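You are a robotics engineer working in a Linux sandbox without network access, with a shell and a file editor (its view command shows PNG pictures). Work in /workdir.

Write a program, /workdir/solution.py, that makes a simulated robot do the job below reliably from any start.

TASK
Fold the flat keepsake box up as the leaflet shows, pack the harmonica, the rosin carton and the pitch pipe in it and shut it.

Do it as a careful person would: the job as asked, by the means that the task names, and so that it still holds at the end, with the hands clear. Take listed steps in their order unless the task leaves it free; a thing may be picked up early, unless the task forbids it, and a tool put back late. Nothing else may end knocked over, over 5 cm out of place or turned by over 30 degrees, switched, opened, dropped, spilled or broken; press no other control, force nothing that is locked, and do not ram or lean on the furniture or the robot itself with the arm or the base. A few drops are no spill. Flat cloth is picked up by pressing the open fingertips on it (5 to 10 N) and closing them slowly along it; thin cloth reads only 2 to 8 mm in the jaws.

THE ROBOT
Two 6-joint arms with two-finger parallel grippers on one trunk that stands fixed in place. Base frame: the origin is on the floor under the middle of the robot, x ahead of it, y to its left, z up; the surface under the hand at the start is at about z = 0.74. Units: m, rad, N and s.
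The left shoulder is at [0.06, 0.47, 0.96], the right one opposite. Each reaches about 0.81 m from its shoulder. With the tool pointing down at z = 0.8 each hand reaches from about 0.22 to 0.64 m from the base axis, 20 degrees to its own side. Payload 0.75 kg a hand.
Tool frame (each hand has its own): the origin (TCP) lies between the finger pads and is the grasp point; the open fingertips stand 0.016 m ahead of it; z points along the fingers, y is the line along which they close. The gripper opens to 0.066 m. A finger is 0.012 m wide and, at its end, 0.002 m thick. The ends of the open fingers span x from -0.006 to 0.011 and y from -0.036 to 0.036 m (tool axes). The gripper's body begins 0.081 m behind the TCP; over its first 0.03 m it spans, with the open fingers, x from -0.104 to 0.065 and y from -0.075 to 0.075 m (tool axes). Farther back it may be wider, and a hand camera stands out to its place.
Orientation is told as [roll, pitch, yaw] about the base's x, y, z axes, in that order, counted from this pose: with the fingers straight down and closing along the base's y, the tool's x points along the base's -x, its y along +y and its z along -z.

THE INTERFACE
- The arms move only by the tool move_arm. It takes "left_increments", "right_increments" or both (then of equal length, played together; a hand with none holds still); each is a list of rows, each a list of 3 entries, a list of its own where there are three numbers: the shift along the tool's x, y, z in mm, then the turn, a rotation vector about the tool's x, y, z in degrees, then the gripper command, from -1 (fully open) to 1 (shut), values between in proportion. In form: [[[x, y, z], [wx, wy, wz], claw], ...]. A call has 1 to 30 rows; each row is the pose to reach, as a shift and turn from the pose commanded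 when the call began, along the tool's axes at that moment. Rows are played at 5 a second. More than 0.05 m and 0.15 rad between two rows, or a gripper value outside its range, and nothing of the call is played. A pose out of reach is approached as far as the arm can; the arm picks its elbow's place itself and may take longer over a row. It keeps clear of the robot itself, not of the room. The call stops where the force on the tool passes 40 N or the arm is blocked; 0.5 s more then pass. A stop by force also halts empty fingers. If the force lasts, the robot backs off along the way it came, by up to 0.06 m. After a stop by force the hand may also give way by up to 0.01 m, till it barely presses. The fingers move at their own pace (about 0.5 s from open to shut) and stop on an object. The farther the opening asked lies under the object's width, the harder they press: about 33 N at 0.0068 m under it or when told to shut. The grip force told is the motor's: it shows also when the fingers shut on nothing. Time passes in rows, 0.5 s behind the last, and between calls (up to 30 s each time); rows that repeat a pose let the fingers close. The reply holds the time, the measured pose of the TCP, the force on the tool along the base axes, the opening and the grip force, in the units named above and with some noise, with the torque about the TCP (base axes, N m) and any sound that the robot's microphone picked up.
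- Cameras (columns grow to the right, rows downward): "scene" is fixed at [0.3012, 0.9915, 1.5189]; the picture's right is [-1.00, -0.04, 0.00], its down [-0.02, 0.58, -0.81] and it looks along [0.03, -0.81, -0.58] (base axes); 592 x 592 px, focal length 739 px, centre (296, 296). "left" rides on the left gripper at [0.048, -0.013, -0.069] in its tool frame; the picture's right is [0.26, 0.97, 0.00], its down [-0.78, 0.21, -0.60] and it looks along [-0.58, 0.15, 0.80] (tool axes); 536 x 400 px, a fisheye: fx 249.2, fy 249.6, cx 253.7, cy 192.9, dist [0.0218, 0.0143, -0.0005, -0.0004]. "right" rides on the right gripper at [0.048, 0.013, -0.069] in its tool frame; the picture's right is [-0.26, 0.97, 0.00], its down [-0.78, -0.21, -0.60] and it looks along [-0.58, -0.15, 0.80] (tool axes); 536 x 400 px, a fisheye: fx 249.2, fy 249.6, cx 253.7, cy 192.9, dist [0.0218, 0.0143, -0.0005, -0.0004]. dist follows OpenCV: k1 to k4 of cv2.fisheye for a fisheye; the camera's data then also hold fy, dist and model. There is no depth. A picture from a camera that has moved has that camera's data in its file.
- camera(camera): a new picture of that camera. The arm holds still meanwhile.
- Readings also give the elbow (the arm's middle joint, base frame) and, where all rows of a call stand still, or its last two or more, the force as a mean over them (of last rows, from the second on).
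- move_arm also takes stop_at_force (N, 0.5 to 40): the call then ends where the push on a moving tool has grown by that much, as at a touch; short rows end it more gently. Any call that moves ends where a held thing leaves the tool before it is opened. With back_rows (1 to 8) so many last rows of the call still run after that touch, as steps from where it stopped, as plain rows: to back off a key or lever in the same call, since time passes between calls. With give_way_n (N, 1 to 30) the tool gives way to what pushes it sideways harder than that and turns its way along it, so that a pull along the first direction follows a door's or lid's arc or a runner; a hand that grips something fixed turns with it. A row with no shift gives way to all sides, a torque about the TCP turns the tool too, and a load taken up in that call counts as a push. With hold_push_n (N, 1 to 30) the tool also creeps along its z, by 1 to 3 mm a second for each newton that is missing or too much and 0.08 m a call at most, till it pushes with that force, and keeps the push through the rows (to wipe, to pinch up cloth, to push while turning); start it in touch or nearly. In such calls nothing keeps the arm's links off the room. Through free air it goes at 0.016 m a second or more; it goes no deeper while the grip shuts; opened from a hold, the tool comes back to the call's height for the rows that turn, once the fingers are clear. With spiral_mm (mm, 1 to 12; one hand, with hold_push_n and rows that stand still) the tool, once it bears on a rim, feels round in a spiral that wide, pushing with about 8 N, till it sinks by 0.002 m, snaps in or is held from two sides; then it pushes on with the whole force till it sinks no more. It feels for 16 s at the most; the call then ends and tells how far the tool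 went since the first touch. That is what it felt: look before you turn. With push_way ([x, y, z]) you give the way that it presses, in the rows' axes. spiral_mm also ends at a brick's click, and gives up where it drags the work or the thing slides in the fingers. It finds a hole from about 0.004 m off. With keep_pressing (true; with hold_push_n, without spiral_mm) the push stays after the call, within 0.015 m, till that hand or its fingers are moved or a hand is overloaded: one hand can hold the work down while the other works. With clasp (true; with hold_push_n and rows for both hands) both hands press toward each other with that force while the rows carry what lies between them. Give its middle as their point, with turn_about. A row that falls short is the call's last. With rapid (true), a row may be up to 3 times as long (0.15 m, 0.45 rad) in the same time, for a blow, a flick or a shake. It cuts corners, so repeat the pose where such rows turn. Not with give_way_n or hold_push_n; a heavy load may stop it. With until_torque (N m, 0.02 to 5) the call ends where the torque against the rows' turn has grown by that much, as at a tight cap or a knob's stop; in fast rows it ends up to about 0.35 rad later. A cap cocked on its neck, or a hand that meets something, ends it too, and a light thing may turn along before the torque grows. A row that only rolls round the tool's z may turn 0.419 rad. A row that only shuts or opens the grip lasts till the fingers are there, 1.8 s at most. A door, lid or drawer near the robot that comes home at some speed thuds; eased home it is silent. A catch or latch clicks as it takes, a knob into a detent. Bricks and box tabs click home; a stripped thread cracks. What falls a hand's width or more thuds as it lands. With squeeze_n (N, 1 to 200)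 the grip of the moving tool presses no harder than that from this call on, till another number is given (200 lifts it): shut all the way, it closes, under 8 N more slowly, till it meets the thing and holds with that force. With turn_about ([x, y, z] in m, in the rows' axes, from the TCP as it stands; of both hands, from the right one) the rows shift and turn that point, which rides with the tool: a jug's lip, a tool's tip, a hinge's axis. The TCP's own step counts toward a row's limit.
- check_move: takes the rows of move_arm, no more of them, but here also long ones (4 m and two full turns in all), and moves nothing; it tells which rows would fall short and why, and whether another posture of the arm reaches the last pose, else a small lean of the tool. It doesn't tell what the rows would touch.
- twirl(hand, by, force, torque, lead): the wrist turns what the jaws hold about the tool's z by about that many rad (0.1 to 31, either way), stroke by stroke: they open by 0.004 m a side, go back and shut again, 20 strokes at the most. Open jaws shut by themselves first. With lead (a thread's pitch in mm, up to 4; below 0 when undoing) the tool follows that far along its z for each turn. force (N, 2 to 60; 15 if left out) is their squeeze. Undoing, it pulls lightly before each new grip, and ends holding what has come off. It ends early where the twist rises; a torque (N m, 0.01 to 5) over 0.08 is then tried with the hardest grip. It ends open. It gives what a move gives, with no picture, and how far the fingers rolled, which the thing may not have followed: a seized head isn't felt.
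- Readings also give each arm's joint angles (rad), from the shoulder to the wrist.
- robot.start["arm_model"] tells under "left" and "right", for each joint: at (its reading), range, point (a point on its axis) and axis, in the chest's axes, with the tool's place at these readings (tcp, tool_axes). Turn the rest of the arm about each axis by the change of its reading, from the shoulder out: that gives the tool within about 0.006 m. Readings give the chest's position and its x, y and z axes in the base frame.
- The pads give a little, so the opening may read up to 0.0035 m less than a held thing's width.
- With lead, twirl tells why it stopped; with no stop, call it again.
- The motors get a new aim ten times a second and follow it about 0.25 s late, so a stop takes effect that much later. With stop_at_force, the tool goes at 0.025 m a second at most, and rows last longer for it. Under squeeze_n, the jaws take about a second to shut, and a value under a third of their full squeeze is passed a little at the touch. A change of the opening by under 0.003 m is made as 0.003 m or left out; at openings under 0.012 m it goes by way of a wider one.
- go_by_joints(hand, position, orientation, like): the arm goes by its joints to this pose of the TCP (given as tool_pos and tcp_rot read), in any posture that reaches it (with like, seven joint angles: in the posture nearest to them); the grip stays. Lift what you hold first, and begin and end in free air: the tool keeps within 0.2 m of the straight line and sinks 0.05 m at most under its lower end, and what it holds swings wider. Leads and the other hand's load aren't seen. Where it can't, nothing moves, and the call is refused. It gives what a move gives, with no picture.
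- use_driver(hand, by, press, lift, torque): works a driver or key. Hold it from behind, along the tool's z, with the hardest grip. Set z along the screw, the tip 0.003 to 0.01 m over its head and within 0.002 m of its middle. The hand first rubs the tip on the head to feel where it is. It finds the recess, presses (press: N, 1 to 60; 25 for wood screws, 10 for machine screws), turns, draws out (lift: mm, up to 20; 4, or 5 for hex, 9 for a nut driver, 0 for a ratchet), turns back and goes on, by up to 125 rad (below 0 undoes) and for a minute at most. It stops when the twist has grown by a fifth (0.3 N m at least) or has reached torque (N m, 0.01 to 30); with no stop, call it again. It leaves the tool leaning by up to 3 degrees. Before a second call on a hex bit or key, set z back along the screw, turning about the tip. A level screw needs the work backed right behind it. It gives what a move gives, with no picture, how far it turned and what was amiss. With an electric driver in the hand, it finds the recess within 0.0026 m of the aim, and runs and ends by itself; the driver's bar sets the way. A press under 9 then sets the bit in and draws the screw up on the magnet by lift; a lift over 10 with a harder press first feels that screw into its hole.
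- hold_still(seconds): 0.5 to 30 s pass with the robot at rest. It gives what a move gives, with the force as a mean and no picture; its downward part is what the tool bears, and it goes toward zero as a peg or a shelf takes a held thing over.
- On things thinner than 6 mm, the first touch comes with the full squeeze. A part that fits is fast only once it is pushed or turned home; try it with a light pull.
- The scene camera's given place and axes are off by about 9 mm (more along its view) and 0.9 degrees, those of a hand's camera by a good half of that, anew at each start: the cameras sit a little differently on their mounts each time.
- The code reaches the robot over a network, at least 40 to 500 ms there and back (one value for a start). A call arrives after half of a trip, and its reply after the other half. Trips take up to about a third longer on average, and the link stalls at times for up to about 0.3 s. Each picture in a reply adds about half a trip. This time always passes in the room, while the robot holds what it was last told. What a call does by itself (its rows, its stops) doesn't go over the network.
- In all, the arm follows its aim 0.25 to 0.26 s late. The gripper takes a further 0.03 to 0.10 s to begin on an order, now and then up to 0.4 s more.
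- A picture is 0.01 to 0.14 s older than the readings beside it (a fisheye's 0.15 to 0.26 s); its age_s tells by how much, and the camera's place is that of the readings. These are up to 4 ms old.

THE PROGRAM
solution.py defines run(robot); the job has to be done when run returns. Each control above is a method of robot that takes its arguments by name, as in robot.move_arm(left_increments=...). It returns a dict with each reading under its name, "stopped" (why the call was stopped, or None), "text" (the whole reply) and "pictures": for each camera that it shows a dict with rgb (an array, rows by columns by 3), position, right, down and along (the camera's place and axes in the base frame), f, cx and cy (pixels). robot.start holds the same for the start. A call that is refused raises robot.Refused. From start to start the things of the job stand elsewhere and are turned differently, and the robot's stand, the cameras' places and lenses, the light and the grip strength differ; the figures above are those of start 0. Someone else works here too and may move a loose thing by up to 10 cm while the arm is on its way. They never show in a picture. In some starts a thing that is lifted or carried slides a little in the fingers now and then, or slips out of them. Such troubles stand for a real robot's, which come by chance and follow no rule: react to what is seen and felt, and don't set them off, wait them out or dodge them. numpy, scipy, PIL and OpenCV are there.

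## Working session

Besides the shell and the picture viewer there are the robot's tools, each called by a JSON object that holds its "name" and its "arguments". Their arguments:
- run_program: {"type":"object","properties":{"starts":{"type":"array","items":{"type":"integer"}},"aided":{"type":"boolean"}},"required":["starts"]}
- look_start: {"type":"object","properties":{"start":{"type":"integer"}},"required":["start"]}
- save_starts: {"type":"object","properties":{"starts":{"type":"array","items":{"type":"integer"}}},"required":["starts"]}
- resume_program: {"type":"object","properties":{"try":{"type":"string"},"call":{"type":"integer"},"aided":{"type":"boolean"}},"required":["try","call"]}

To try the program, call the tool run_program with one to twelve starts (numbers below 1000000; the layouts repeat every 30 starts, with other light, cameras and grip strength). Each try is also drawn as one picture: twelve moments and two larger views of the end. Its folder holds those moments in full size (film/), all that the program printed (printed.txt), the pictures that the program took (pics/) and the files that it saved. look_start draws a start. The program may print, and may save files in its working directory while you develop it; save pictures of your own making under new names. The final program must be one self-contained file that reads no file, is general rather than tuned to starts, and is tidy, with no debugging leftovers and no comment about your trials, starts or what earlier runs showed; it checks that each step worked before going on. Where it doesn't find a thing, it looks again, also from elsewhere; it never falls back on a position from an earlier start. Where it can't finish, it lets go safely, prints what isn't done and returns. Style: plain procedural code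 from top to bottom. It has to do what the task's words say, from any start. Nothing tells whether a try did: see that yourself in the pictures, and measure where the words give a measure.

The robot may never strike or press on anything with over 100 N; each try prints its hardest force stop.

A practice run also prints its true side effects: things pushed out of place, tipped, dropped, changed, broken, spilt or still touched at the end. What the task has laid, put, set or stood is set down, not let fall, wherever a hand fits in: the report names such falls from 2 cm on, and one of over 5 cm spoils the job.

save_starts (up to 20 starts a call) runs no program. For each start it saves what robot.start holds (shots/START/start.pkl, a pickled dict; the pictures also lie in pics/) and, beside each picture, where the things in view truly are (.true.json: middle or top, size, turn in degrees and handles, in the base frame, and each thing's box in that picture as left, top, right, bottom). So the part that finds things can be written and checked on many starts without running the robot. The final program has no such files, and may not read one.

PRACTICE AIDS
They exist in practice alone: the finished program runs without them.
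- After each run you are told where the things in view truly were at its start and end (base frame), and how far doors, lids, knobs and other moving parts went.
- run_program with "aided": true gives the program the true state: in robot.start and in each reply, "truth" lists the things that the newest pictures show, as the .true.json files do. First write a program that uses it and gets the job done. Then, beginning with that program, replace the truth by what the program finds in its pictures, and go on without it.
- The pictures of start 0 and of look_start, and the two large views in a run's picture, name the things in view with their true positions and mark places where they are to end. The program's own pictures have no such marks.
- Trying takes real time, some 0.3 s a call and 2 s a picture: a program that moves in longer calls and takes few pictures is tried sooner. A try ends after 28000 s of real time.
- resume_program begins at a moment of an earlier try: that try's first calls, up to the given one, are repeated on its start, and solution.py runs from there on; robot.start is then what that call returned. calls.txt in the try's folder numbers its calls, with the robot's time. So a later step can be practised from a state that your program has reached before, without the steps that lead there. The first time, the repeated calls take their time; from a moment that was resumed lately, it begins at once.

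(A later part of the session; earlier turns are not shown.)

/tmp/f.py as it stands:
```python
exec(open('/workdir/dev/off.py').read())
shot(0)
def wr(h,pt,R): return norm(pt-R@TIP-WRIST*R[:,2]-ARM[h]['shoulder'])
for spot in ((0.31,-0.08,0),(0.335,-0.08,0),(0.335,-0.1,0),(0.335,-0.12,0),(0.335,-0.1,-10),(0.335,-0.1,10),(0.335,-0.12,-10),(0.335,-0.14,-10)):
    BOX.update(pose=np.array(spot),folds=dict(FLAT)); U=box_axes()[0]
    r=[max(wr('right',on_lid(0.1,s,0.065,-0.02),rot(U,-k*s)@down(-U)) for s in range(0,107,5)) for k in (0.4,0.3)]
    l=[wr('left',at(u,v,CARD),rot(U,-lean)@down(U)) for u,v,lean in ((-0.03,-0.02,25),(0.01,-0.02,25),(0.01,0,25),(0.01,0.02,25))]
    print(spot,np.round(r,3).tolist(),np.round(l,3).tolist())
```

```bash
cd /workdir; diff dev/src_bak5/8shut.py src/8shut.py; echo ------; diff dev/src_bak5/6fold.py src/6fold.py; echo -----; for f in 1core 2see 3cal 4look 5move 7pack 9run; do diff dev/src_bak5/$f.py src/$f.py; done; cat dev/off.py dev/ed.py; ls runs | tail -30; df -h /workdir | tail -1
```

```text
35c35
<         pin('left', at(-0.03, -0.02, CARD), rot(U, -25) @ down(U), 22)
---
>         pin('left', at(0.01, 0.003, CARD), rot(U, -25) @ down(U), 22)
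37c37
<         way = [(on_lid(u, swing, 0.065, -0.02), rot(U, -0.4 * swing) @ down(-U), None)
---
>         way = [(on_lid(u, swing, 0.065, -0.02), rot(U, -0.35 * swing) @ down(-U), None)
43c43,45
<         play({hand: path(hand, way)})
---
>         if width(hand) > 0.001:
>             play({hand: path(hand, way)})
>             BOX['folds'].update({'back wall': 18, 'lid': 2})
45,46c47
<         go(hand, way[-1][0] + rot(U, -45) @ UP * 0.05)
<         BOX['folds'].update({'back wall': 18, 'lid': 2})
---
>         go(hand, where(hand) + true_pose(hand)[1] @ [0, 0, -0.03] + 0.02 * UP)
102a104,105
>     play({'right': path('right', [near(121, 0.08)], 0.008, push=3 * U)})
>     note('   near in', lidst())
107c110
<     together([far(121, 0.105)], [near(121, 0.105)])
---
>     go('left', far(121, 0.105)[0], free=True)
110c113
<         together([far(121, u)], [near(121, u)], 5 * U)
---
>         together([far(121, u)], [near(121, 0.08)], 5 * U)
112a116,117
>         if any(true_pose(hand)[0][2] > ARM[hand]['aim'][0][2] + 0.012 for hand in HANDS):
>             break       # a wing has landed on a side
116,117c121,122
<     together([far(152, 0.105)], [near(152, 0.105)])
<     together([far(152, 0.125)], [near(152, 0.105, 0.04)])
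---
>     together([far(swing, 0.105)], [near(swing, 0.105)])
>     together([far(swing, 0.125)], [near(swing, 0.105, 0.04)])
------
14c14
< def stroke(name, bend):
---
> def stroke(name, bend, harder):
17a18,19
>     if name == 'inner wall':        # creased too far, it would fold instead of raising the front wall
>         steepest -= rest
58c60
<     squeeze = 13 if rest < 3 else 11 if rest < 33 else 15       # more would pull the card from under the finger
---
>     squeeze = (11 if 3 < rest < 33 else 15) + 2 * harder        # more would pull the card from under the finger
70c72,73
<         bear(hand, [pivot(each, max(asked, opening - closed), asked) for each in leans], squeeze_n=squeeze)
---
>         inward = np.interp(lean, [25, 45], [5 + 3 * harder, 0]) * (rest < 20 and (opening < 0.0635 or lean > upright))
>         bear(hand, [pivot(each, max(asked, opening - closed), asked, -inward * out) for each in leans], squeeze_n=squeeze)
86,88c89,95
<     foot, arm['press'] = where(hand, finger(-side, opening)) - UP * 0.002 * sin(lean), 20
<     bear(hand, [pivot(lean + (min(lean, 12) - lean) * share, min(OPEN, opening + 0.004 + (OPEN - opening) * share))
<                 for share in np.linspace(0, 1, 12)[1:]])
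---
>     for newtons in (14, 9, 5, 2, 0):        # lean back and open; lifted while it leans, the hand would hook the box
>         opening, pointing = width(hand), true_pose(hand)[1][:, 2]
>         lean = np.degrees(np.arctan2(pointing @ out, -pointing[2]))
>         foot = where(hand, finger(-side, opening)) - UP * 0.002 * sin(max(lean, 0))
>         if play({hand: [pivot(lean + (min(lean, 12) - lean) * share, min(OPEN, opening + 0.004 + (OPEN - opening) * share),
>                               push=-newtons * UP) for share in np.r_[0, np.linspace(0, 1, 12)]]}):
>             break
97,99c104,107
<     slack = 0.012
<     for _ in range(16):
<         if BOX['folds'][name] >= wanted:
---
>     slips = 0
>     for _ in range(18):
>         before = BOX['folds'][name]
>         if before >= wanted:
101,103c109,114
<         bring_box(name, slack)
<         reached = stroke(name, bend)
<         BOX['folds'][name] = max(min(BOX['folds'][name] + 15, wanted), 0.54 * reached)
---
>         if slips and slips % 3 == 0:        # the table's edge may be in the finger's way
>             bring_box(name, 0.005, 0.008 * (-1) ** slips)
>         else:
>             bring_box(name, 0.013)
>         reached = stroke(name, bend, slips > 0)
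>         BOX['folds'][name] = max(min(before + 15, wanted), 0.54 * reached)
106a118
>         slips = slips + 1 if rest < min(before + 5, 20) else 0
109d120
<         slack = 0.02
149,152c160
<         play({hand: path(hand, way[:24])})
<         note('   bent', TR.get(name, {}).get('now'), (where(hand) - way[23][0]) * 1000)
<         if play({hand: path(hand, way[24:])}) and holds_card(hand):
<             BOX['folds'][name] = 0.52 * bend
---
>         BOX['folds'][name] = 0.52 * bend if play({hand: path(hand, way)}) and holds_card(hand) else 30
199a208
>         before = BOX['pose'].copy()
200a210,211
>         if abs(BOX['pose'][2] - before[2]) > 7:     # the box turned along with an ear
>             BOX['folds'].update({name: min(BOX['folds'][name], 60) for name in loose if 'front' in name})
219c230
<     opening = to_wall if wall >= 88 else np.clip((slope - 70) * 0.0007, 0, to_wall)
---
>     opening = np.clip((slope - 70) * 0.0008, 0, min(to_wall + np.interp(slope, [150, 178], [0.009, 0]), OPEN))
236c247,248
<         play({hand: [rolled(*angles) for angles in way[first:first + 4]]}, way[first][1] < 100, squeeze_n=20)
---
>         early = way[first][1] < 100
>         moved = play({hand: [rolled(*angles) for angles in way[first:first + 4]]}, early, squeeze_n=20)
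237a250,252
>         if early and (not moved or true_pose(hand)[0][2] > ARM[hand]['aim'][0][2] + 0.014):
>             ARM[hand]['bias'] = bias
>             return False
304c319
<         bring_box('front wall')
---
>         bring_box('front wall', 0.007)
306c321
<         pin('right', at(0, -0.03, CARD), rot(U, 30) @ down(-U), 20)
---
>         pin('right', at(0.02, -0.03, CARD), rot(U, 30) @ down(-U), 20)
-----
242a243,275
> def send(plans, **options):
>     """Play the first 30 commands of each plan and note the joint angles that come of it."""
>     increments = {}
>     for hand, plan in plans.items():
>         p0, R0 = ARM[hand]['command']
>         increments[hand + '_increments'] = [
>             [(R0.T @ (p - p0) * 1000).tolist(), np.degrees(rotvec(R0.T @ R)).tolist(),
>              float(np.clip(1 - 2 * state['opening'] / OPEN, -1, 1))] for p, R, state in plan[:30]]
>     reply = NOW['reply'] = NOW['robot'].move_arm(**increments, **options)
>     for hand in HANDS:
>         ARM[hand]['q'] = inverse(hand, *read_pose(hand), np.array(reply[hand + '_joint angles'])[JOINTS])[0]
>     NOW['clicked'] |= 'click' in reply['text']
>     return reply
> 
> 
> def slacken(hand):
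>     ARM[hand].update(command=read_pose(hand), wanted=ARM[hand]['q'], aim=true_pose(hand))
> 
> 
> def recover(moving, why):
>     """A stop lets both arms go slack; one that was holding the box down takes that up again."""
>     holding = {hand: dict(ARM[hand]) for hand in HANDS
>                if hand not in moving and ARM[hand]['strain'].any() and f'{hand} hand' not in why}
>     for hand in HANDS:
>         slacken(hand)
>     for hand, before in holding.items():
>         plan = [between(ARM[hand]['command'], before['command'], k / 4) + (before,) for k in (1, 2, 3, 4)]
>         if send(subdivide({hand: plan}))['stopped']:
>             recover(HANDS, why)
>         else:
>             ARM[hand].update(before, q=ARM[hand]['q'])
> 
> 
248c281
<     plans = {hand: commands(hand, rows) for hand, rows in moves.items()}
---
>     plans, hindered = {hand: commands(hand, rows) for hand, rows in moves.items()}, 0
251,260c284
<         increments = {}
<         for hand, plan in plans.items():
<             p0, R0 = ARM[hand]['command']
<             increments[hand + '_increments'] = [
<                 [(R0.T @ (p - p0) * 1000).tolist(), np.degrees(rotvec(R0.T @ R)).tolist(),
<                  float(np.clip(1 - 2 * state['opening'] / OPEN, -1, 1))] for p, R, state in plan[:30]]
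<         reply = NOW['reply'] = NOW['robot'].move_arm(**increments, **options)
<         for hand in HANDS:
<             ARM[hand]['q'] = inverse(hand, *read_pose(hand), np.array(reply[hand + '_joint angles'])[JOINTS])[0]
<         NOW['clicked'] |= 'click' in reply['text']
---
>         reply = send(plans, **options)
262c286
<         done = int(short.group(1)) if short else 30
---
>         done, hindered = (int(short.group(1)), hindered + 1) if short else (30, hindered)
267,270c291,292
<             if reply['stopped']:
<                 arm.update(command=read_pose(hand), wanted=arm['q'], aim=true_pose(hand))
<             elif f'{hand} hand out of reach' in reply['text']:
<                 arm.update(wanted=arm['q'], aim=true_pose(hand))
---
>             if f'{hand} hand out of reach' in reply['text']:
>                 slacken(hand)
272a295
>             recover(plans, reply['stopped'])
275a299,300
>         if hindered > 12:
>             raise RuntimeError('the robot is in its own way')
7,8c7,8
<     'inner wall': (0.375, -0.26, 0), 'front wall': (0.325, -0.158, 0), 'flap': (0.385, -0.1, 0),
<     'near wing': (0.385, -0.1, 0), 'far wing': (0.385, -0.1, -20), 'lid': (0.31, -0.08, 0), 'shut': (0.363, -0.037, 17)}
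---
>     'inner wall': (0.375, -0.26, 0), 'front wall': (0.331, -0.16, 0), 'flap': (0.385, -0.1, 0),
>     'near wing': (0.385, -0.1, 0), 'far wing': (0.385, -0.1, -20), 'lid': (0.338, -0.11, 0), 'shut': (0.363, -0.037, 17)}
74c74
<     """Slide the box by its raised far side."""
---
>     """Slide the box by a raised side, lifted a little so that the table does not hold it back."""
82,83c82,85
<     stay(hand, 0, 5, squeeze_n=12)
<     arrive(hand, *way[-1], step=0.012)
---
>     stay(hand, 0, 5, squeeze_n=24)
>     go(hand, point + 0.007 * UP, step=0.004)
>     arrive(hand, way[-1][0] + 0.007 * UP, way[-1][1], step=0.012)
>     go(hand, way[-1][0] + 0.002 * UP, step=0.004)
89c91
< def bring_box(step, slack=0.012):
---
> def bring_box(step, slack=0.012, farther=0):
91c93
<     spot = np.array(SPOTS[step])
---
>     spot = SPOTS[step] + farther * EX
95a98,99
>         if where('left')[1] < 0.25:
>             withdraw('left')
97c97
<             places = [np.array([x, y, TABLE]) for x in np.arange(0.3, 0.5, 0.02) for y in np.arange(0.19, 0.31, 0.02)]
---
>             places = [np.array([x, y, TABLE]) for x in np.arange(0.35, 0.48, 0.02) for y in np.arange(0.18, 0.31, 0.02)]
import sys,pickle,json,glob,time,os
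import numpy as np, cv2
from PIL import Image
np.set_printoptions(suppress=True,precision=2,linewidth=200)
src=''.join(open(f).read() for f in sorted(glob.glob('/workdir/src/[1-9]*.py')))
exec(compile(src,'main','exec'),globals())
class Rob:
    def __init__(s,st): s.start=st
def shot(i):
    st=pickle.load(open(f'/workdir/shots/{i}/start.pkl','rb')); tr={t['name'].replace('flat keepsake box ',''):t for c in ('scene','left','right') for t in json.load(open(f'/workdir/shots/{i}/pics/000_{c}.true.json'))['things']}
    set_up(Rob(st)); return st,tr
def wrap(a): return (a+180)%360-180
def draw(fit,label=''):
    v=fit['view']; im=np.clip(v['rgb'],0,255).astype(np.uint8).copy(); im[ARM[v['hand']]['free']==0]//=2; e=fit['edges']
    P=project(v,placed(fit['pose'],fit['folds'],e['flat'],e['panel']))
    for p,g in zip(P,e['found']): cv2.circle(im,(int(round(p[0])),int(round(p[1]))),1,(0,255,255) if g else (255,0,0),-1)
    im=im[::-1,::-1].copy(); cv2.putText(im,label,(5,15),0,0.55,(0,255,0),2); return im
def sheet(ims,cols,scale=0.7,out='/workdir/v/a.png'):
    ims=[cv2.resize(i,None,fx=scale,fy=scale,interpolation=cv2.INTER_AREA) for i in ims]; ims+=[ims[0]*0]*(-len(ims)%cols)
    Image.fromarray(np.vstack([np.hstack(ims[i:i+cols]) for i in range(0,len(ims),cols)])).save(out)
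def load(run):
    out=[]
    with open(f'/workdir/runs/{run}/log.pkl','rb') as f:
        while True:
            try: out.append(pickle.load(f))
            except EOFError: return out
def viewof(e,cal=None,margin=4):
    h=e['hand']; ARM[h]=dict(e['arm']); NOW['reply']=e['reply']; BOX.clear(); BOX.update(e['box'])
    if cal: ARM[h].update({k:cal[h][k] for k in ('offsets','base','mount','yellows')})
    v=make_view(h,dict(e['picture'],rgb=cv2.imdecode(e['picture']['rgb'],1))); mask_fingers(v,margin); return v
def ckof(run,name): return pickle.load(open(f'/workdir/runs/{run}/ck_{name}.pkl','rb'))
def truth(e):
    t=e['truth']; b=t['flat keepsake box']; return np.r_[b['centre'][:2],b['yaw']%360-180],{k:t[k]['now'] if k in t else 0. for k in PANELS}
import re
def sub(f,a,b):
    f='/workdir/src/'+f; s=open(f).read(); assert s.count(a)==1,(f,a,s.count(a)); open(f,'w').write(s.replace(a,b))
def func(f,name,new):
    f='/workdir/src/'+f; s=open(f).read(); i=s.index('def %s('%name); j=re.search(r'\n\n\n|\n*\Z',s[i:]).start()+i
    open(f,'w').write(s[:i]+new.strip('\n')+s[j:])
075_start30
075_start32
075_start35
075_start37
075_start39
075_start41
075_start43
075_start45
075_start51
075_start52
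075_start54
075_start57
076_start0
076_start30
076_start39
076_start43
076_start51
077_start37
078_start36
078_start38
078_start40
078_start42
078_start44
078_start47
078_start48
078_start53
078_start56
078_start58
078_start59
078_start67
/dev/vda        252G  3.3G   78G   5% /
```

```bash
cd /workdir; for d in runs/075_*; do echo "$d: $(tail -n 3 $d/printed.txt | cut -c1-150 | tr '\n' '|')"; done; echo; for k in 35 41 51 52; do echo == $k; sed -n '/CHECKPOINT pack/,$p' runs/075_start$k/notes.txt | cut -c1-190 | head -40; done
```

```text
runs/075_start30: DONE back wall=91 lid=90 flap=90 far wing=88 near wing=88 [ 0.366 -0.041 11.   ]|
runs/075_start32: Trouble in raising the near side: the box was lost from sight.|Trouble in raising the near side: the box was lost from sight.|GAVE UP near|
runs/075_start35: Trouble in raising the near side: the box was lost from sight.|DONE back wall=91 lid=90 flap=91 far wing=88 near wing=88 [ 0.371 -0.048 11.   ]|
runs/075_start37: Trouble in raising the back wall and lid: the box was lost from sight.|Trouble in raising the back wall and lid: the box was lost from sight.|GAVE UP stand|
runs/075_start39: DONE back wall=91 lid=89 flap=91 far wing=88 near wing=88 [ 0.354 -0.047 16.   ]|
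runs/075_start41: DONE back wall=91 lid=90 flap=90 far wing=88 near wing=88 [ 0.377 -0.048 11.   ]|
runs/075_start43: DONE back wall=91 lid=90 flap=90 far wing=88 near wing=88 [ 0.369 -0.044 14.   ]|
runs/075_start45: Trouble in raising the near side: the box was lost from sight.|DONE back wall=91 lid=90 flap=91 far wing=88 near wing=88 [ 0.349 -0.042 13.   ]|
runs/075_start51: Trouble in creasing the far wing: the box could not be moved into place.|DONE back wall=91 lid=90 flap=90 far wing=88 near wing=88 [ 0.354 -0.048 18.   ]|
runs/075_start52: Trouble in locking the front wall: the box could not be moved into place.|Trouble in creasing the far wing: the box could not be moved into place.|DONE back wall=91 lid=89 flap=91 far wing=88 near wing=88 [ 0.364 -0.055  8.   ]|
runs/075_start54: Trouble in making room for the box: the left hand cannot reach [0.486 0.082 0.8  ].|DONE back wall=91 lid=90 flap=90 far wing=88 near wing=88 [ 0.366 -0.047 14.   ]|
runs/075_start57: FAILED shut TooLong()|

== 35
[1259 2265s 3711s] CHECKPOINT pack
[1272 2292s 3762s]    push 62.430 back wall=35 lid=7 flap=89 far wing=68 near wing=64 [ 0.366 -0.044 16.   ]
[1273 2294s 3770s]    push 91.715 back wall=35 lid=19 flap=89 far wing=68 near wing=64 [ 0.366 -0.044 16.   ]
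[1274 2297s 3778s]    push 121.000 back wall=35 lid=30 flap=89 far wing=68 near wing=64 [ 0.366 -0.044 16.   ]
[1279 2305s 3799s]    both back wall=91 lid=30 flap=89 far wing=68 near wing=64 [ 0.365 -0.043 16.   ] [ 2.036  0.338 -5.399] [-1.203  0.529 -1.823]
[1280 2306s 3801s]    both back wall=91 lid=28 flap=89 far wing=102 near wing=92 [ 0.367 -0.039 17.   ] [-1.965  2.744 -2.505] [3.474 0.931 2.58 ]
[1281 2306s 3804s]    both back wall=90 lid=30 flap=89 far wing=116 near wing=94 [ 0.371 -0.038 17.   ] [ 5.272  4.959 -2.768] [-1.293  0.231  0.801]
[1282 2307s 3808s]    both back wall=90 lid=40 flap=87 far wing=118 near wing=99 [ 0.374 -0.039 16.   ] [ 3.404  4.942 -1.956] [ 3.61  -3.631  0.525]
[1283 2308s 3811s]    both back wall=90 lid=46 flap=86 far wing=114 near wing=99 [ 0.375 -0.04  16.   ] [ 6.108  5.939 -2.701] [ 6.041 -5.178  1.959]
[1284 2310s 3815s]    both back wall=90 lid=52 flap=86 far wing=112 near wing=99 [ 0.376 -0.04  15.   ] [ 6.696  9.146 -5.018] [ 6.248 -4.125  3.056]
[1285 2311s 3818s]    both back wall=90 lid=62 flap=85 far wing=111 near wing=95 [ 0.383 -0.044 12.   ] [6.745 6.36  1.683] [ 1.751 -2.278  2.769]
[1285 2311s 3818s]    bias left [ 50.703   4.382 -18.309  -5.714  -8.763  15.922]
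[1285 2311s 3818s]    bias right [ -3.216   3.049   1.991  41.061  -3.996 -38.593]
[1286 2312s 3822s]    both back wall=90 lid=62 flap=85 far wing=87 near wing=87 [ 0.369 -0.047 12.   ] [2.333 3.036 6.4  ] [2.425 0.07  0.025]
[1287 2313s 3824s]    both back wall=90 lid=60 flap=85 far wing=87 near wing=87 [ 0.369 -0.047 12.   ] [-0.595  1.479  6.732] [-0.476  0.367  0.587]
[1295 2335s 3854s]    guesses [(5016, np.float64(0.07), [67, 30, 60, 60]), (41508, np.float64(0.89), [87, 64, 88, 88]), (41508, np.float64(0.89), [87, 64, 88, 88])]
[1295 2335s 3854s] look 0.89 [ 0.368 -0.044 11.497] [-0.996  3.265 -0.503] backW=87~0.8/90 lid=64~0.8/60 flap=80~1.1/85 farWg=88~4.0/87 nearWg=88~4.0/87
[1301 2351s 3872s]    both back wall=90 lid=71 flap=85 far wing=88 near wing=88 [ 0.369 -0.047 12.   ] [ 0.405 -0.237 -0.86 ] [ 0.43  -0.844  2.244]
[1302 2353s 3877s]    tucked back wall=90 lid=71 flap=109 far wing=88 near wing=88 [ 0.369 -0.047 12.   ]
[1304 2355s 3884s]    away back wall=90 lid=79 flap=96 far wing=88 near wing=88 [ 0.37  -0.048 11.   ]
[1306 2358s 3891s]    home back wall=90 lid=90 flap=91 far wing=88 near wing=88 [ 0.371 -0.048 11.   ] [ 0.36  -0.002  0.795] [-1.2 -2.1  3.8]
[1317 2386s 3920s]    guesses [(39660, np.float64(0.61), [51, 18, 60, 60]), (68841, np.float64(0.62), [91, 84, 88, 88]), (70253, np.float64(0.7), [90, 89, 88, 88])]
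[1317 2386s 3920s] look 0.70 [ 0.369 -0.045 11.652] [-1.515  2.627  0.652] lid=89~8.0/90 flap=80~8.0/91
[1317 2386s 3920s] CHECKPOINT shut
== 41
[1018 1929s 3106s] CHECKPOINT pack
[1032 1958s 3155s]    push 68.798 back wall=35 lid=13 flap=85 far wing=61 near wing=58 [ 0.37  -0.037 17.   ]
[1033 1961s 3162s]    push 94.899 back wall=35 lid=17 flap=85 far wing=61 near wing=58 [ 0.37  -0.037 17.   ]
[1034 1964s 3170s]    push 121.000 back wall=35 lid=31 flap=85 far wing=61 near wing=58 [ 0.37  -0.037 17.   ]
[1039 1972s 3189s]    both back wall=91 lid=31 flap=85 far wing=62 near wing=58 [ 0.369 -0.036 16.   ] [ 1.119  1.185 -4.533] [-1.419  1.6   -1.399]
[1040 1973s 3193s]    both back wall=91 lid=29 flap=85 far wing=98 near wing=81 [ 0.372 -0.031 16.   ] [ 0.096  2.713 -2.82 ] [0.28  1.812 2.491]
[1041 1974s 3199s]    both back wall=91 lid=30 flap=85 far wing=114 near wing=83 [ 0.377 -0.03  17.   ] [ 7.786  6.458 -3.329] [-2.528  1.064  1.164]
[1042 1975s 3202s]    both back wall=91 lid=35 flap=84 far wing=117 near wing=94 [ 0.38  -0.032 16.   ] [ 4.109  5.401 -2.164] [ 2.715 -2.552  1.789]
[1043 1976s 3204s]    both back wall=91 lid=43 flap=80 far wing=113 near wing=94 [ 0.382 -0.033 15.   ] [ 8.052  6.857 -3.583] [ 6.362 -3.979  2.962]
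[1044 1977s 3206s]    both back wall=91 lid=50 flap=79 far wing=111 near wing=94 [ 0.382 -0.033 15.   ] [ 8.389  9.326 -4.435] [ 6.256 -4.03   4.59 ]
[1045 1978s 3209s]    both back wall=91 lid=62 flap=79 far wing=110 near wing=88 [ 0.388 -0.036 12.   ] [ 7.157  7.86  -2.613] [ 1.24  -1.977  1.734]
[1045 1978s 3209s]    bias left [65.287 -8.325 -3.064 -9.886 -6.287 16.327]
[1045 1978s 3209s]    bias right [ -8.991   2.745   1.744  16.238  -3.818 -25.681]
[1046 1980s 3213s]    both back wall=91 lid=63 flap=79 far wing=88 near wing=87 [ 0.375 -0.044 11.   ] [3.551 0.914 1.347] [-0.143 -1.455 -2.228]
[1047 1981s 3214s]    both back wall=91 lid=63 flap=79 far wing=88 near wing=87 [ 0.375 -0.044 11.   ] [0.926 0.98  1.619] [ 0.349 -0.12  -0.134]
[1055 2004s 3235s]    guesses [(-12964, np.float64(0.06), [25, 56, 60, 60]), (41723, np.float64(0.91), [89, 65, 88, 88]), (41728, np.float64(0.91), [89, 65, 88, 88])]
[1055 2004s 3235s] look 0.91 [ 0.369 -0.045 10.329] [-6.394 -0.528 -0.671] lid=65~0.8/63 flap=75~1.1/79 farWg=88~4.0/88 nearWg=88~4.0/87 backW=89~0.8/91
[1061 2020s 3256s]    both back wall=91 lid=70 flap=79 far wing=88 near wing=88 [ 0.375 -0.044 11.   ] [ 0.308 -1.362  0.885] [0.921 0.624 3.872]
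[1062 2022s 3261s]    tucked back wall=91 lid=70 flap=111 far wing=88 near wing=88 [ 0.375 -0.044 11.   ]
[1064 2025s 3271s]    away back wall=91 lid=79 flap=96 far wing=88 near wing=88 [ 0.377 -0.048 11.   ]
[1066 2028s 3281s]    home back wall=91 lid=90 flap=90 far wing=88 near wing=88 [ 0.377 -0.048 11.   ] [ 0.362 -0.004  0.794] [-3.6 -4.6  4.6]
[1077 2056s 3318s]    guesses [(45840, np.float64(0.6), [50, 6, 60, 60]), (67793, np.float64(0.64), [91, 85, 88, 88]), (68862, np.float64(0.71), [90, 89, 88, 88])]
[1077 2056s 3318s] look 0.71 [ 0.371 -0.049 10.682] [-5.874 -1.007 -0.318] lid=89~8.0/90 flap=75~8.0/90
[1077 2056s 3318s] CHECKPOINT shut
== 51
[1291 2365s 3835s] CHECKPOINT pack
[1304 2392s 3888s]    push 70.217 back wall=62 lid=13 flap=82 far wing=63 near wing=65 [ 0.363 -0.04  17.   ]
[1305 2395s 3896s]    push 95.608 back wall=81 lid=17 flap=82 far wing=63 near wing=65 [ 0.363 -0.04  17.   ]
[1306 2398s 3905s]    push 121.000 back wall=91 lid=30 flap=82 far wing=63 near wing=65 [ 0.363 -0.04  17.   ]
[1311 2406s 3923s]    both back wall=91 lid=31 flap=82 far wing=63 near wing=65 [ 0.363 -0.04  17.   ] [-0.292 -0.309 -2.034] [-2.786  0.462 -1.812]
[1312 2406s 3926s]    both back wall=91 lid=30 flap=82 far wing=88 near wing=95 [ 0.364 -0.037 17.   ] [ 3.416  2.365 -1.43 ] [2.543 2.138 0.939]
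[1313 2407s 3928s]    both back wall=91 lid=31 flap=82 far wing=98 near wing=104 [ 0.364 -0.037 17.   ] [ 8.703  6.423 -2.843] [-3.676  2.754 -0.814]
[1314 2408s 3931s]    both back wall=91 lid=37 flap=82 far wing=119 near wing=111 [ 0.366 -0.038 17.   ] [ 0.058  2.445 -3.358] [ 1.455 -1.591  0.15 ]
[1315 2409s 3935s]    both back wall=91 lid=44 flap=79 far wing=115 near wing=112 [ 0.369 -0.039 16.   ] [ 4.544  3.825 -4.009] [ 5.984 -2.662  1.742]
[1316 2410s 3938s]    both back wall=91 lid=52 flap=78 far wing=112 near wing=112 [ 0.37  -0.039 16.   ] [ 3.99   7.454 -5.864] [ 6.22  -3.691  2.512]
[1317 2411s 3941s]    both back wall=91 lid=59 flap=76 far wing=111 near wing=112 [ 0.372 -0.04  15.   ] [ 7.22   7.609 -4.87 ] [ 7.73  -4.29   4.436]
[1317 2411s 3941s]    bias left [47.08  -6.88  -8.404 -7.589 -5.874 17.625]
[1317 2411s 3941s]    bias right [ -5.959  -2.769  10.008  26.895   4.01  -54.121]
[1318 2413s 3945s]    both back wall=91 lid=62 flap=76 far wing=87 near wing=87 [ 0.354 -0.043 17.   ] [2.077 0.781 1.563] [ 1.942 -0.736 -3.661]
[1319 2414s 3946s]    both back wall=91 lid=62 flap=76 far wing=87 near wing=87 [ 0.354 -0.043 17.   ] [-0.309 -0.131 -0.124] [-0.959  0.522 -3.159]
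[1327 2437s 3970s]    guesses [(36088, np.float64(0.54), [72, 71, 70, 60]), (40243, np.float64(0.85), [86, 67, 88, 88]), (40233, np.float64(0.84), [86, 67, 88, 88])]
[1327 2437s 3970s] look 0.85 [ 0.357 -0.045 16.83 ] [ 2.564 -2.259 -0.17 ] backW=86~0.8/91 lid=67~0.9/62 flap=70~1.2/76 farWg=88~4.0/87 nearWg=88~4.0/87
[1333 2453s 3993s]    both back wall=91 lid=72 flap=76 far wing=87 near wing=88 [ 0.354 -0.043 17.   ] [ 1.368  0.317 -0.426] [1.605 2.085 1.403]
[1334 2455s 3997s]    tucked back wall=91 lid=72 flap=110 far wing=87 near wing=88 [ 0.354 -0.043 17.   ]
[1336 2457s 4007s]    away back wall=90 lid=80 flap=95 far wing=88 near wing=88 [ 0.355 -0.047 18.   ]
[1338 2460s 4017s]    home back wall=91 lid=90 flap=90 far wing=88 near wing=88 [ 0.354 -0.048 18.   ] [ 0.345 -0.006  0.795] [-5.6 -7.1  4.8]
[1349 2488s 4050s]    guesses [(46717, np.float64(0.66), [50, 9, 60, 60]), (71568, np.float64(0.74), [91, 85, 88, 88]), (72465, np.float64(0.81), [90, 89, 88, 88])]
[1349 2488s 4050s] look 0.81 [ 0.358 -0.053 17.087] [ 3.862 -4.981 -0.913] lid=89~8.0/90 flap=70~8.0/90
[1349 2488s 4050s] CHECKPOINT shut
== 52
[2084 3689s 5460s] CHECKPOINT pack
[2097 3715s 5488s]    push 69.380 back wall=36 lid=12 flap=88 far wing=60 near wing=59 [ 0.363 -0.044 17.   ]
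[2098 3718s 5493s]    push 95.190 back wall=36 lid=17 flap=88 far wing=60 near wing=59 [ 0.363 -0.044 17.   ]
[2099 3721s 5498s]    push 121.000 back wall=36 lid=30 flap=88 far wing=60 near wing=59 [ 0.363 -0.044 17.   ]
[2104 3729s 5510s]    both back wall=91 lid=31 flap=88 far wing=61 near wing=59 [ 0.363 -0.043 17.   ] [ 0.784  2.487 -6.417] [-2.507  1.223 -1.334]
[2105 3729s 5511s]    both back wall=91 lid=29 flap=88 far wing=98 near wing=84 [ 0.367 -0.037 16.   ] [ 0.957  5.523 -2.91 ] [0.581 2.571 2.923]
[2106 3730s 5513s]    both back wall=91 lid=29 flap=88 far wing=119 near wing=88 [ 0.373 -0.035 17.   ] [ 7.711  6.494 -1.697] [-0.909  1.321  2.533]
[2107 3731s 5515s]    both back wall=91 lid=38 flap=86 far wing=116 near wing=95 [ 0.374 -0.037 16.   ] [ 7.458  4.903 -1.94 ] [ 2.912 -1.998  1.747]
[2108 3732s 5517s]    both back wall=91 lid=46 flap=86 far wing=113 near wing=95 [ 0.374 -0.037 15.   ] [ 7.329  6.965 -5.708] [ 3.979 -3.466  2.575]
[2109 3734s 5519s]    both back wall=91 lid=55 flap=86 far wing=111 near wing=94 [ 0.377 -0.039 14.   ] [ 6.729  8.698 -6.83 ] [ 1.962 -2.929  2.696]
[2110 3735s 5521s]    both back wall=91 lid=66 flap=86 far wing=111 near wing=87 [ 0.385 -0.045  9.   ] [5.674 3.399 0.723] [-4.066 -0.255  0.279]
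[2110 3735s 5521s]    bias left [ 58.267  -1.553   3.231  -4.182 -11.941   7.738]
[2110 3735s 5521s]    bias right [ -8.66    2.839   6.078  15.863   8.855 -17.404]
[2111 3736s 5523s]    both back wall=91 lid=66 flap=86 far wing=87 near wing=87 [ 0.364 -0.052  8.   ] [ 0.886 -2.774  6.405] [-2.265  1.626 -3.409]
[2112 3737s 5524s]    both back wall=91 lid=66 flap=86 far wing=87 near wing=87 [ 0.364 -0.052  8.   ] [-3.62  -2.941 -2.779] [ 0.81  -0.494 -1.131]
[2121 3760s 5541s]    guesses [(-2736, np.float64(0.12), [54, 38, 60, 60]), (37541, np.float64(0.93), [87, 69, 88, 88]), (37539, np.float64(0.93), [87, 69, 88, 88])]
[2121 3760s 5541s] look 0.93 [ 0.369 -0.054  7.399] [ 5.34  -2.485 -0.601] backW=87~0.9/91 lid=69~0.9/66 flap=80~1.1/86 farWg=88~4.0/87 nearWg=88~4.0/87
[2127 3776s 5552s]    both back wall=91 lid=70 flap=86 far wing=87 near wing=87 [ 0.364 -0.052  8.   ] [-0.537 -2.424  2.396] [2.16  0.979 4.783]
[2128 3778s 5555s]    tucked back wall=91 lid=71 flap=114 far wing=87 near wing=87 [ 0.364 -0.052  8.   ]
[2130 3780s 5561s]    away back wall=91 lid=78 flap=96 far wing=88 near wing=88 [ 0.364 -0.055  8.   ]
[2132 3783s 5566s]    home back wall=91 lid=89 flap=91 far wing=88 near wing=88 [ 0.364 -0.055  8.   ] [ 0.364 -0.012  0.797] [-1.1 -1.9  5.1]
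[2143 3811s 5586s]    guesses [(39070, np.float64(0.65), [51, 18, 60, 60]), (68682, np.float64(0.72), [90, 86, 88, 88]), (69800, np.float64(0.75), [90, 89, 88, 88])]
[2143 3811s 5586s] look 0.75 [ 0.368 -0.059  7.484] [ 3.53  -4.182 -0.516] lid=89~0.4/89 flap=80~8.0/91
[2143 3811s 5586s] CHECKPOINT shut
```

```bash
cd /workdir; echo == 075_57; sed -n '/CHECKPOINT pack/,$p' runs/075_start57/notes.txt | cut -c1-170 | head -42; echo; for k in 30 39 43 45 54; do echo == $k; sed -n '/CHECKPOINT pack/,$p' runs/075_start$k/notes.txt | grep both | cut -c1-140 | sed -n '3p;5p;7p'; done
```

```text
== 075_57
[1115 2135s 3459s] CHECKPOINT pack
[1129 2165s 3515s]    push 69.303 back wall=35 lid=12 flap=85 far wing=65 near wing=56 [ 0.369 -0.037 16.   ]
[1130 2168s 3524s]    push 95.151 back wall=35 lid=16 flap=85 far wing=65 near wing=56 [ 0.369 -0.037 16.   ]
[1131 2171s 3532s]    push 121.000 back wall=35 lid=29 flap=85 far wing=65 near wing=56 [ 0.369 -0.037 16.   ]
[1136 2180s 3554s]    both back wall=91 lid=29 flap=85 far wing=65 near wing=57 [ 0.364 -0.035 11.   ] [ 2.513  0.974 -6.322] [-1.872  0.555 -1.83 ]
[1137 2181s 3557s]    both back wall=91 lid=25 flap=85 far wing=117 near wing=71 [ 0.379 -0.025  7.   ] [-3.37  -2.47   0.761] [5.486 0.912 2.831]
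[1138 2182s 3560s]    both back wall=91 lid=27 flap=85 far wing=120 near wing=72 [ 0.381 -0.025  7.   ] [ 4.735  3.321 -2.02 ] [-1.73   2.4    0.418]
[1139 2183s 3563s]    both back wall=91 lid=32 flap=84 far wing=118 near wing=74 [ 0.386 -0.027  5.   ] [-2.264  0.658 -3.705] [ 5.302 -2.548  1.235]
[1140 2184s 3567s]    both back wall=91 lid=40 flap=83 far wing=98 near wing=73 [ 0.388 -0.029  4.   ] [-1.789  2.725 -4.075] [ 7.474 -4.402  4.164]
[1141 2185s 3570s]    both back wall=91 lid=41 flap=84 far wing=68 near wing=73 [ 0.391 -0.021  4.   ] [7.314 2.076 6.169] [15.03  -6.419 16.166]
[1142 2187s 3573s]    both back wall=91 lid=41 flap=104 far wing=67 near wing=73 [ 0.39  -0.004  7.   ] [3.657 1.832 4.31 ] [16.523 -2.717 30.685]
[1142 2187s 3573s]    bias left [  9.727   2.189  10.766  -8.533 -10.442 -18.122]
[1142 2187s 3573s]    bias right [  0.322  -2.391  14.246  38.996  14.704 -52.326]
[1143 2188s 3576s]    both back wall=91 lid=41 flap=90 far wing=55 near wing=73 [ 0.39  -0.005  7.   ] [ 2.046 -3.011  8.91 ] [35.105 -4.193 20.082]
[1144 2189s 3579s]    both back wall=91 lid=32 flap=85 far wing=54 near wing=56 [ 0.355  0.009 -4.   ] [1.189 0.956 3.941] [-25.169   4.037 -13.994]
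[1152 2213s 3613s]    guesses [(41837, np.float64(0.57), [36, 19, 57, 58]), (31103, np.float64(0.15), [67, 49, 88, 88]), (31086, np.float64(0.16), [66, 49, 88, 88])]
[1152 2213s 3613s] look 0.57 [ 0.352  0.013 -3.859] [-2.597  3.329  0.141] backW=36~2.2/36 lid=19~2.9/16 flap=87~3.3/85 farWg=57~1.5/54 nearWg=58~3.3/56
   ODD 1153 ['right hand out of reach, approached as far as the arm can: row 19 (row 19: the arm would meet the other arm; short by 0.004 m and 0.017 rad)'] [[-5.6, 13.1,
   ODD 1154 ['right hand out of reach, approached as far as the arm can: row 1 (row 1: the arm would meet the other arm; short by 0.029 m and 0.105 rad)'] [[-5.7, 11.6, -
   ODD 1155 ['right hand out of reach, approached as far as the arm can: row 1 (row 1: the arm would meet the other arm; short by 0.03 m and 0.105 rad)'] [[-5.2, 11.5, -3
   ODD 1156 ['right hand out of reach, approached as far as the arm can: row 1 (row 1: the arm would meet the other arm; short by 0.028 m and 0.105 rad)'] [[-5.7, 11.8, -
   ODD 1157 ['right hand out of reach, approached as far as the arm can: row 1 (row 1: the arm would meet the other arm; short by 0.029 m and 0.105 rad)'] [[-5.7, 11.6, -
   ODD 1158 ['right hand out of reach, approached as far as the arm can: row 1 (row 1: the arm would meet the other arm; short by 0.029 m and 0.105 rad)'] [[-5.1, 11.1, -
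   ODD 1159 ['right hand out of reach, approached as far as the arm can: row 1 (row 1: the arm would meet the other arm; short by 0.029 m and 0.105 rad)'] [[-4.3, 11.5, -
   ODD 1160 ['right hand out of reach, approached as far as the arm can: row 1 (row 1: the arm would meet the other arm; short by 0.028 m and 0.105 rad)'] [[-4.6, 11.6, -
   ODD 1161 ['right hand out of reach, approached as far as the arm can: row 1 (row 1: the arm would meet the other arm; short by 0.031 m and 0.105 rad)'] [[-5.1, 10.5, -
   ODD 1162 ['right hand out of reach, approached as far as the arm can: row 1 (row 1: the arm would meet the other arm; short by 0.029 m and 0.105 rad)'] [[-4.7, 10.7, -
   ODD 1163 ['right hand out of reach, approached as far as the arm can: row 1 (row 1: the arm would meet the other arm; short by 0.027 m and 0.105 rad)'] [[-4.4, 11.6, -
   ODD 1164 ['right hand out of reach, approached as far as the arm can: row 1 (row 1: the arm would meet the other arm; short by 0.03 m and 0.105 rad)'] [[-4.1, 11.6, -2
   ODD 1165 ['right hand out of reach, approached as far as the arm can: row 1 (row 1: the arm would meet the other arm; short by 0.03 m and 0.105 rad)'] [[-4.3, 10.9, -2
   ODD 1166 ['right hand out of reach, approached as far as the arm can: row 1 (row 1: the arm would meet the other arm; short by 0.029 m and 0.105 rad)'] [[-4.8, 10.0, -
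   ODD 1167 ['right hand out of reach, approached as far as the arm can: row 1 (row 1: the arm would meet the other arm; short by 0.028 m and 0.105 rad)'] [[-4.6, 10.3, -
   ODD 1168 ['right hand out of reach, approached as far as the arm can: row 1 (row 1: the arm would meet the other arm; short by 0.025 m and 0.105 rad)'] [[-3.6, 11.1, -
   ODD 1169 ['right hand out of reach, approached as far as the arm can: row 1 (row 1: the arm would meet the other arm; short by 0.03 m and 0.105 rad)'] [[-4.9, 11.2, -4
   ODD 1170 ['right hand out of reach, approached as far as the arm can: row 1 (row 1: the arm would meet the other arm; short by 0.03 m and 0.105 rad)'] [[-4.9, 11.9, -2
   ODD 1171 ['right hand out of reach, approached as far as the arm can: row 1 (row 1: the arm would meet the other arm; short by 0.03 m and 0.105 rad)'] [[-4.7, 10.1, -3
   ODD 1172 ['right hand out of reach, approached as far as the arm can: row 1 (row 1: the arm would meet the other arm; short by 0.027 m and 0.105 rad)'] [[-4.2, 10.4, -
   ODD 1173 ['right hand out of reach, approached as far as the arm can: row 1 (row 1: the arm would meet the other arm; short by 0.028 m and 0.105 rad)'] [[-3.3, 10.9, -
   ODD 1174 ['right hand out of reach, approached as far as the arm can: row 1 (row 1: the arm would meet the other arm; short by 0.029 m and 0.105 rad)'] [[-4.8, 9.8, -3
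   ODD 1175 ['right hand out of reach, approached as far as the arm can: row 1 (row 1: the arm would meet the other arm; short by 0.029 m and 0.105 rad)'] [[-4.0, 10.6, -
   ODD 1176 ['right hand out of reach, approached as far as the arm can: row 1 (row 1: the arm would meet the other arm; short by 0.029 m and 0.105 rad)'] [[-4.1, 10.7, -
   ODD 1177 ['right hand out of reach, approached as far as the arm can: row 1 (row 1: the arm would meet the other arm; short by 0.03 m and 0.105 rad)'] [[-4.4, 9.9, -3.

== 30
[1736 2975s 4897s]    both back wall=91 lid=30 flap=89 far wing=111 near wing=93 [ 0.373 -0.027 17.   ] [ 8.649  7.333 -2.047] [-1.482  1.46
[1738 2977s 4903s]    both back wall=91 lid=45 flap=87 far wing=114 near wing=102 [ 0.374 -0.03  16.   ] [ 4.121  7.582 -6.221] [ 3.762 -2.7
[1740 2979s 4910s]    both back wall=91 lid=64 flap=84 far wing=111 near wing=98 [ 0.383 -0.036 11.   ] [ 7.046  4.787 -1.191] [ 1.079 -3.40
== 39
[1517 2786s 4346s]    both back wall=91 lid=28 flap=90 far wing=100 near wing=104 [ 0.359 -0.039 18.   ] [ 6.349  6.152 -1.498] [-1.993  0.9
[1519 2788s 4352s]    both back wall=89 lid=42 flap=90 far wing=116 near wing=112 [ 0.362 -0.04  18.   ] [-0.522  2.528 -5.229] [ 5.248 -2.0
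[1521 2790s 4359s]    both back wall=89 lid=57 flap=87 far wing=113 near wing=113 [ 0.368 -0.04  17.   ] [ 6.191  6.881 -3.289] [ 9.848 -2.8
== 43
[1428 3122s 4887s]    both back wall=91 lid=30 flap=80 far wing=109 near wing=92 [ 0.371 -0.028 18.   ] [ 6.731  6.225 -1.828] [-3.328  0.92
[1430 3124s 4896s]    both back wall=91 lid=42 flap=79 far wing=113 near wing=103 [ 0.375 -0.03  17.   ] [ 2.942  5.846 -5.949] [ 5.572 -3.9
[1432 3127s 4905s]    both back wall=91 lid=59 flap=74 far wing=110 near wing=103 [ 0.38 -0.03 15.  ] [ 6.955 10.162 -5.561] [ 6.798 -2.459 
== 45
[1306 2453s 3917s]    both back wall=91 lid=29 flap=86 far wing=117 near wing=85 [ 0.365 -0.027 18.   ] [ 8.679  6.84  -1.036] [-2.894  1.77
[1308 2455s 3921s]    both back wall=91 lid=42 flap=87 far wing=113 near wing=99 [ 0.367 -0.03  16.   ] [ 5.685  8.268 -6.124] [ 4.73  -1.57
[1310 2457s 3927s]    both back wall=91 lid=60 flap=89 far wing=110 near wing=98 [ 0.373 -0.031 13.   ] [ 8.296 10.497 -5.582] [3.361 0.568 
== 54
[1155 2123s 3505s]    both back wall=91 lid=30 flap=84 far wing=103 near wing=102 [ 0.364 -0.039 16.   ] [ 7.389  6.247 -3.139] [-3.46   0.4
[1157 2125s 3514s]    both back wall=91 lid=44 flap=82 far wing=117 near wing=111 [ 0.367 -0.041 16.   ] [ 3.767  3.095 -3.242] [ 3.636 -1.7
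[1159 2127s 3522s]    both back wall=91 lid=63 flap=77 far wing=113 near wing=111 [ 0.371 -0.039 15.   ] [ 4.639  8.43  -3.561] [ 6.103 -3.7
```

```bash
cd /workdir; for k in 36 40; do echo == 078_$k; sed -n '/CHECKPOINT pack/,$p' runs/078_start$k/notes.txt | cut -c1-170 | head -16; done; ls -la runs/075_start57 runs/078_start40 | cut -c1-90 | grep -v ck_
```

```text
== 078_36
[1146 2096s 3920s] CHECKPOINT pack
[1160 2124s 3968s]    push 67.043 back wall=32 lid=13 flap=83 far wing=64 near wing=59 [ 0.356 -0.039 20.   ]
[1161 2127s 3976s]    push 94.022 back wall=32 lid=18 flap=83 far wing=64 near wing=59 [ 0.356 -0.039 20.   ]
[1162 2130s 3985s]    push 121.000 back wall=32 lid=31 flap=83 far wing=64 near wing=59 [ 0.356 -0.039 20.   ]
   MOVE 1164 [18 13 -1] -1 _run_code>shut>enter_wings
[1164 2134s 4000s]    near in back wall=32 lid=29 flap=83 far wing=64 near wing=68 [ 0.373 -0.027 18.   ]
   MOVE 1165 [ 6 -5  0] 1 shut>enter_wings>lift
   MOVE 1167 [2 0 0] -5 shut>enter_wings>go
   MOVE 1169 [-7  5  1] 2 shut>enter_wings>together
[1169 2142s 4019s]    both back wall=91 lid=28 flap=84 far wing=59 near wing=74 [ 0.374 -0.027 16.   ] [ 4.577  6.714 -3.333] [5.894 0.972 1.653]
[1170 2143s 4022s]    both back wall=91 lid=28 flap=87 far wing=59 near wing=75 [ 0.374 -0.027 16.   ] [ 9.585  7.108 -1.336] [ 1.656 -0.681  3.086]
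   MOVE 1171 [ 3 -4  5] -3 shut>enter_wings>together
[1171 2144s 4025s]    both back wall=91 lid=39 flap=87 far wing=58 near wing=71 [ 0.377 -0.031 13.   ] [ 7.662  7.696 -6.475] [-1.722  0.399  0.677]
   MOVE 1172 [0 6 1] -1 shut>enter_wings>together
[1172 2145s 4028s]    both back wall=91 lid=42 flap=90 far wing=57 near wing=68 [ 0.377 -0.025 12.   ] [11.294  7.061  1.568] [ 0.632 -0.704  9.951]
   MOVE 1173 [-1 12 -4] 1 shut>enter_wings>together
== 078_40
[1114 1942s 3494s] CHECKPOINT pack
[1130 1971s 3529s]    push 68.692 back wall=36 lid=12 flap=86 far wing=66 near wing=65 [ 0.362 -0.041 17.   ]
[1131 1974s 3535s]    push 94.846 back wall=36 lid=17 flap=86 far wing=66 near wing=65 [ 0.362 -0.041 17.   ]
[1132 1977s 3544s]    push 121.000 back wall=36 lid=30 flap=86 far wing=66 near wing=65 [ 0.362 -0.041 17.   ]
   MOVE 1133 [-15   5   0] -3 _run_code>shut>enter_wings
   MOVE 1134 [34 20  0] -1 _run_code>shut>enter_wings
[1134 1980s 3554s]    near in back wall=36 lid=23 flap=86 far wing=66 near wing=68 [ 0.381 -0.016 13.   ]
   MOVE 1135 [  9 -18   0] 3 shut>enter_wings>lift
   MOVE 1137 [ 3 -1  0] -5 shut>enter_wings>go
[1139 1989s 3580s]    both back wall=90 lid=27 flap=85 far wing=59 near wing=67 [ 0.393 -0.032  9.   ] [-6.633 -0.652 -5.158] [ 9.893 -2.272  0.378]
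[1140 1990s 3583s]    both back wall=90 lid=27 flap=85 far wing=59 near wing=66 [ 0.392 -0.033  9.   ] [-0.57   0.933 -1.875] [ 5.304 -2.555  1.337]
   MOVE 1141 [-4 -2  1] -5 shut>enter_wings>together
[1141 1991s 3588s]    both back wall=90 lid=35 flap=78 far wing=59 near wing=66 [ 0.388 -0.035  4.   ] [-0.909  3.362 -2.893] [0.749 0.102 1.262]
[1142 1992s 3590s]    both back wall=90 lid=42 flap=73 far wing=59 near wing=64 [ 0.389 -0.036  0.   ] [3.91  3.485 0.783] [2.615 0.017 4.758]
   MOVE 1143 [-7 11 -5] 1 shut>enter_wings>together
[1143 1993s 3593s]    both back wall=90 lid=42 flap=78 far wing=59 near wing=62 [ 0.382 -0.025  1.   ] [7.517 4.432 4.898] [ 7.172 -0.506 15.994]
runs/075_start57:
total 20024
drwxr-xr-x   2 agent agent    4096 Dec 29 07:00 .
drwxr-xr-x 120 agent agent    4096 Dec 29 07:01 ..
-rw-r--r--   1 agent agent   42234 Jan  1  1970 calls.txt
-rw-r--r--   1 agent agent 1129531 Jan  1  1970 film.png
-rw-r--r--   1 agent agent  169329 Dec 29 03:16 notes.txt
-rw-r--r--   1 agent agent      22 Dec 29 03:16 printed.txt
-rw-r--r--   1 agent agent   85487 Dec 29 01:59 solution.py

runs/078_start40:
total 58792
drwxr-xr-x   2 agent agent     4096 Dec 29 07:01 .
drwxr-xr-x 120 agent agent     4096 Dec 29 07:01 ..
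-rw-r--r--   1 agent agent    29127 Jan  1  1970 calls.txt
-rw-r--r--   1 agent agent  1092295 Jan  1  1970 film.png
-rw-r--r--   1 agent agent 39874869 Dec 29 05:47 log.pkl
-rw-r--r--   1 agent agent    32900 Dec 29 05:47 notes.txt
-rw-r--r--   1 agent agent      187 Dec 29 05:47 printed.txt
-rw-r--r--   1 agent agent    88737 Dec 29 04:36 solution.py
```

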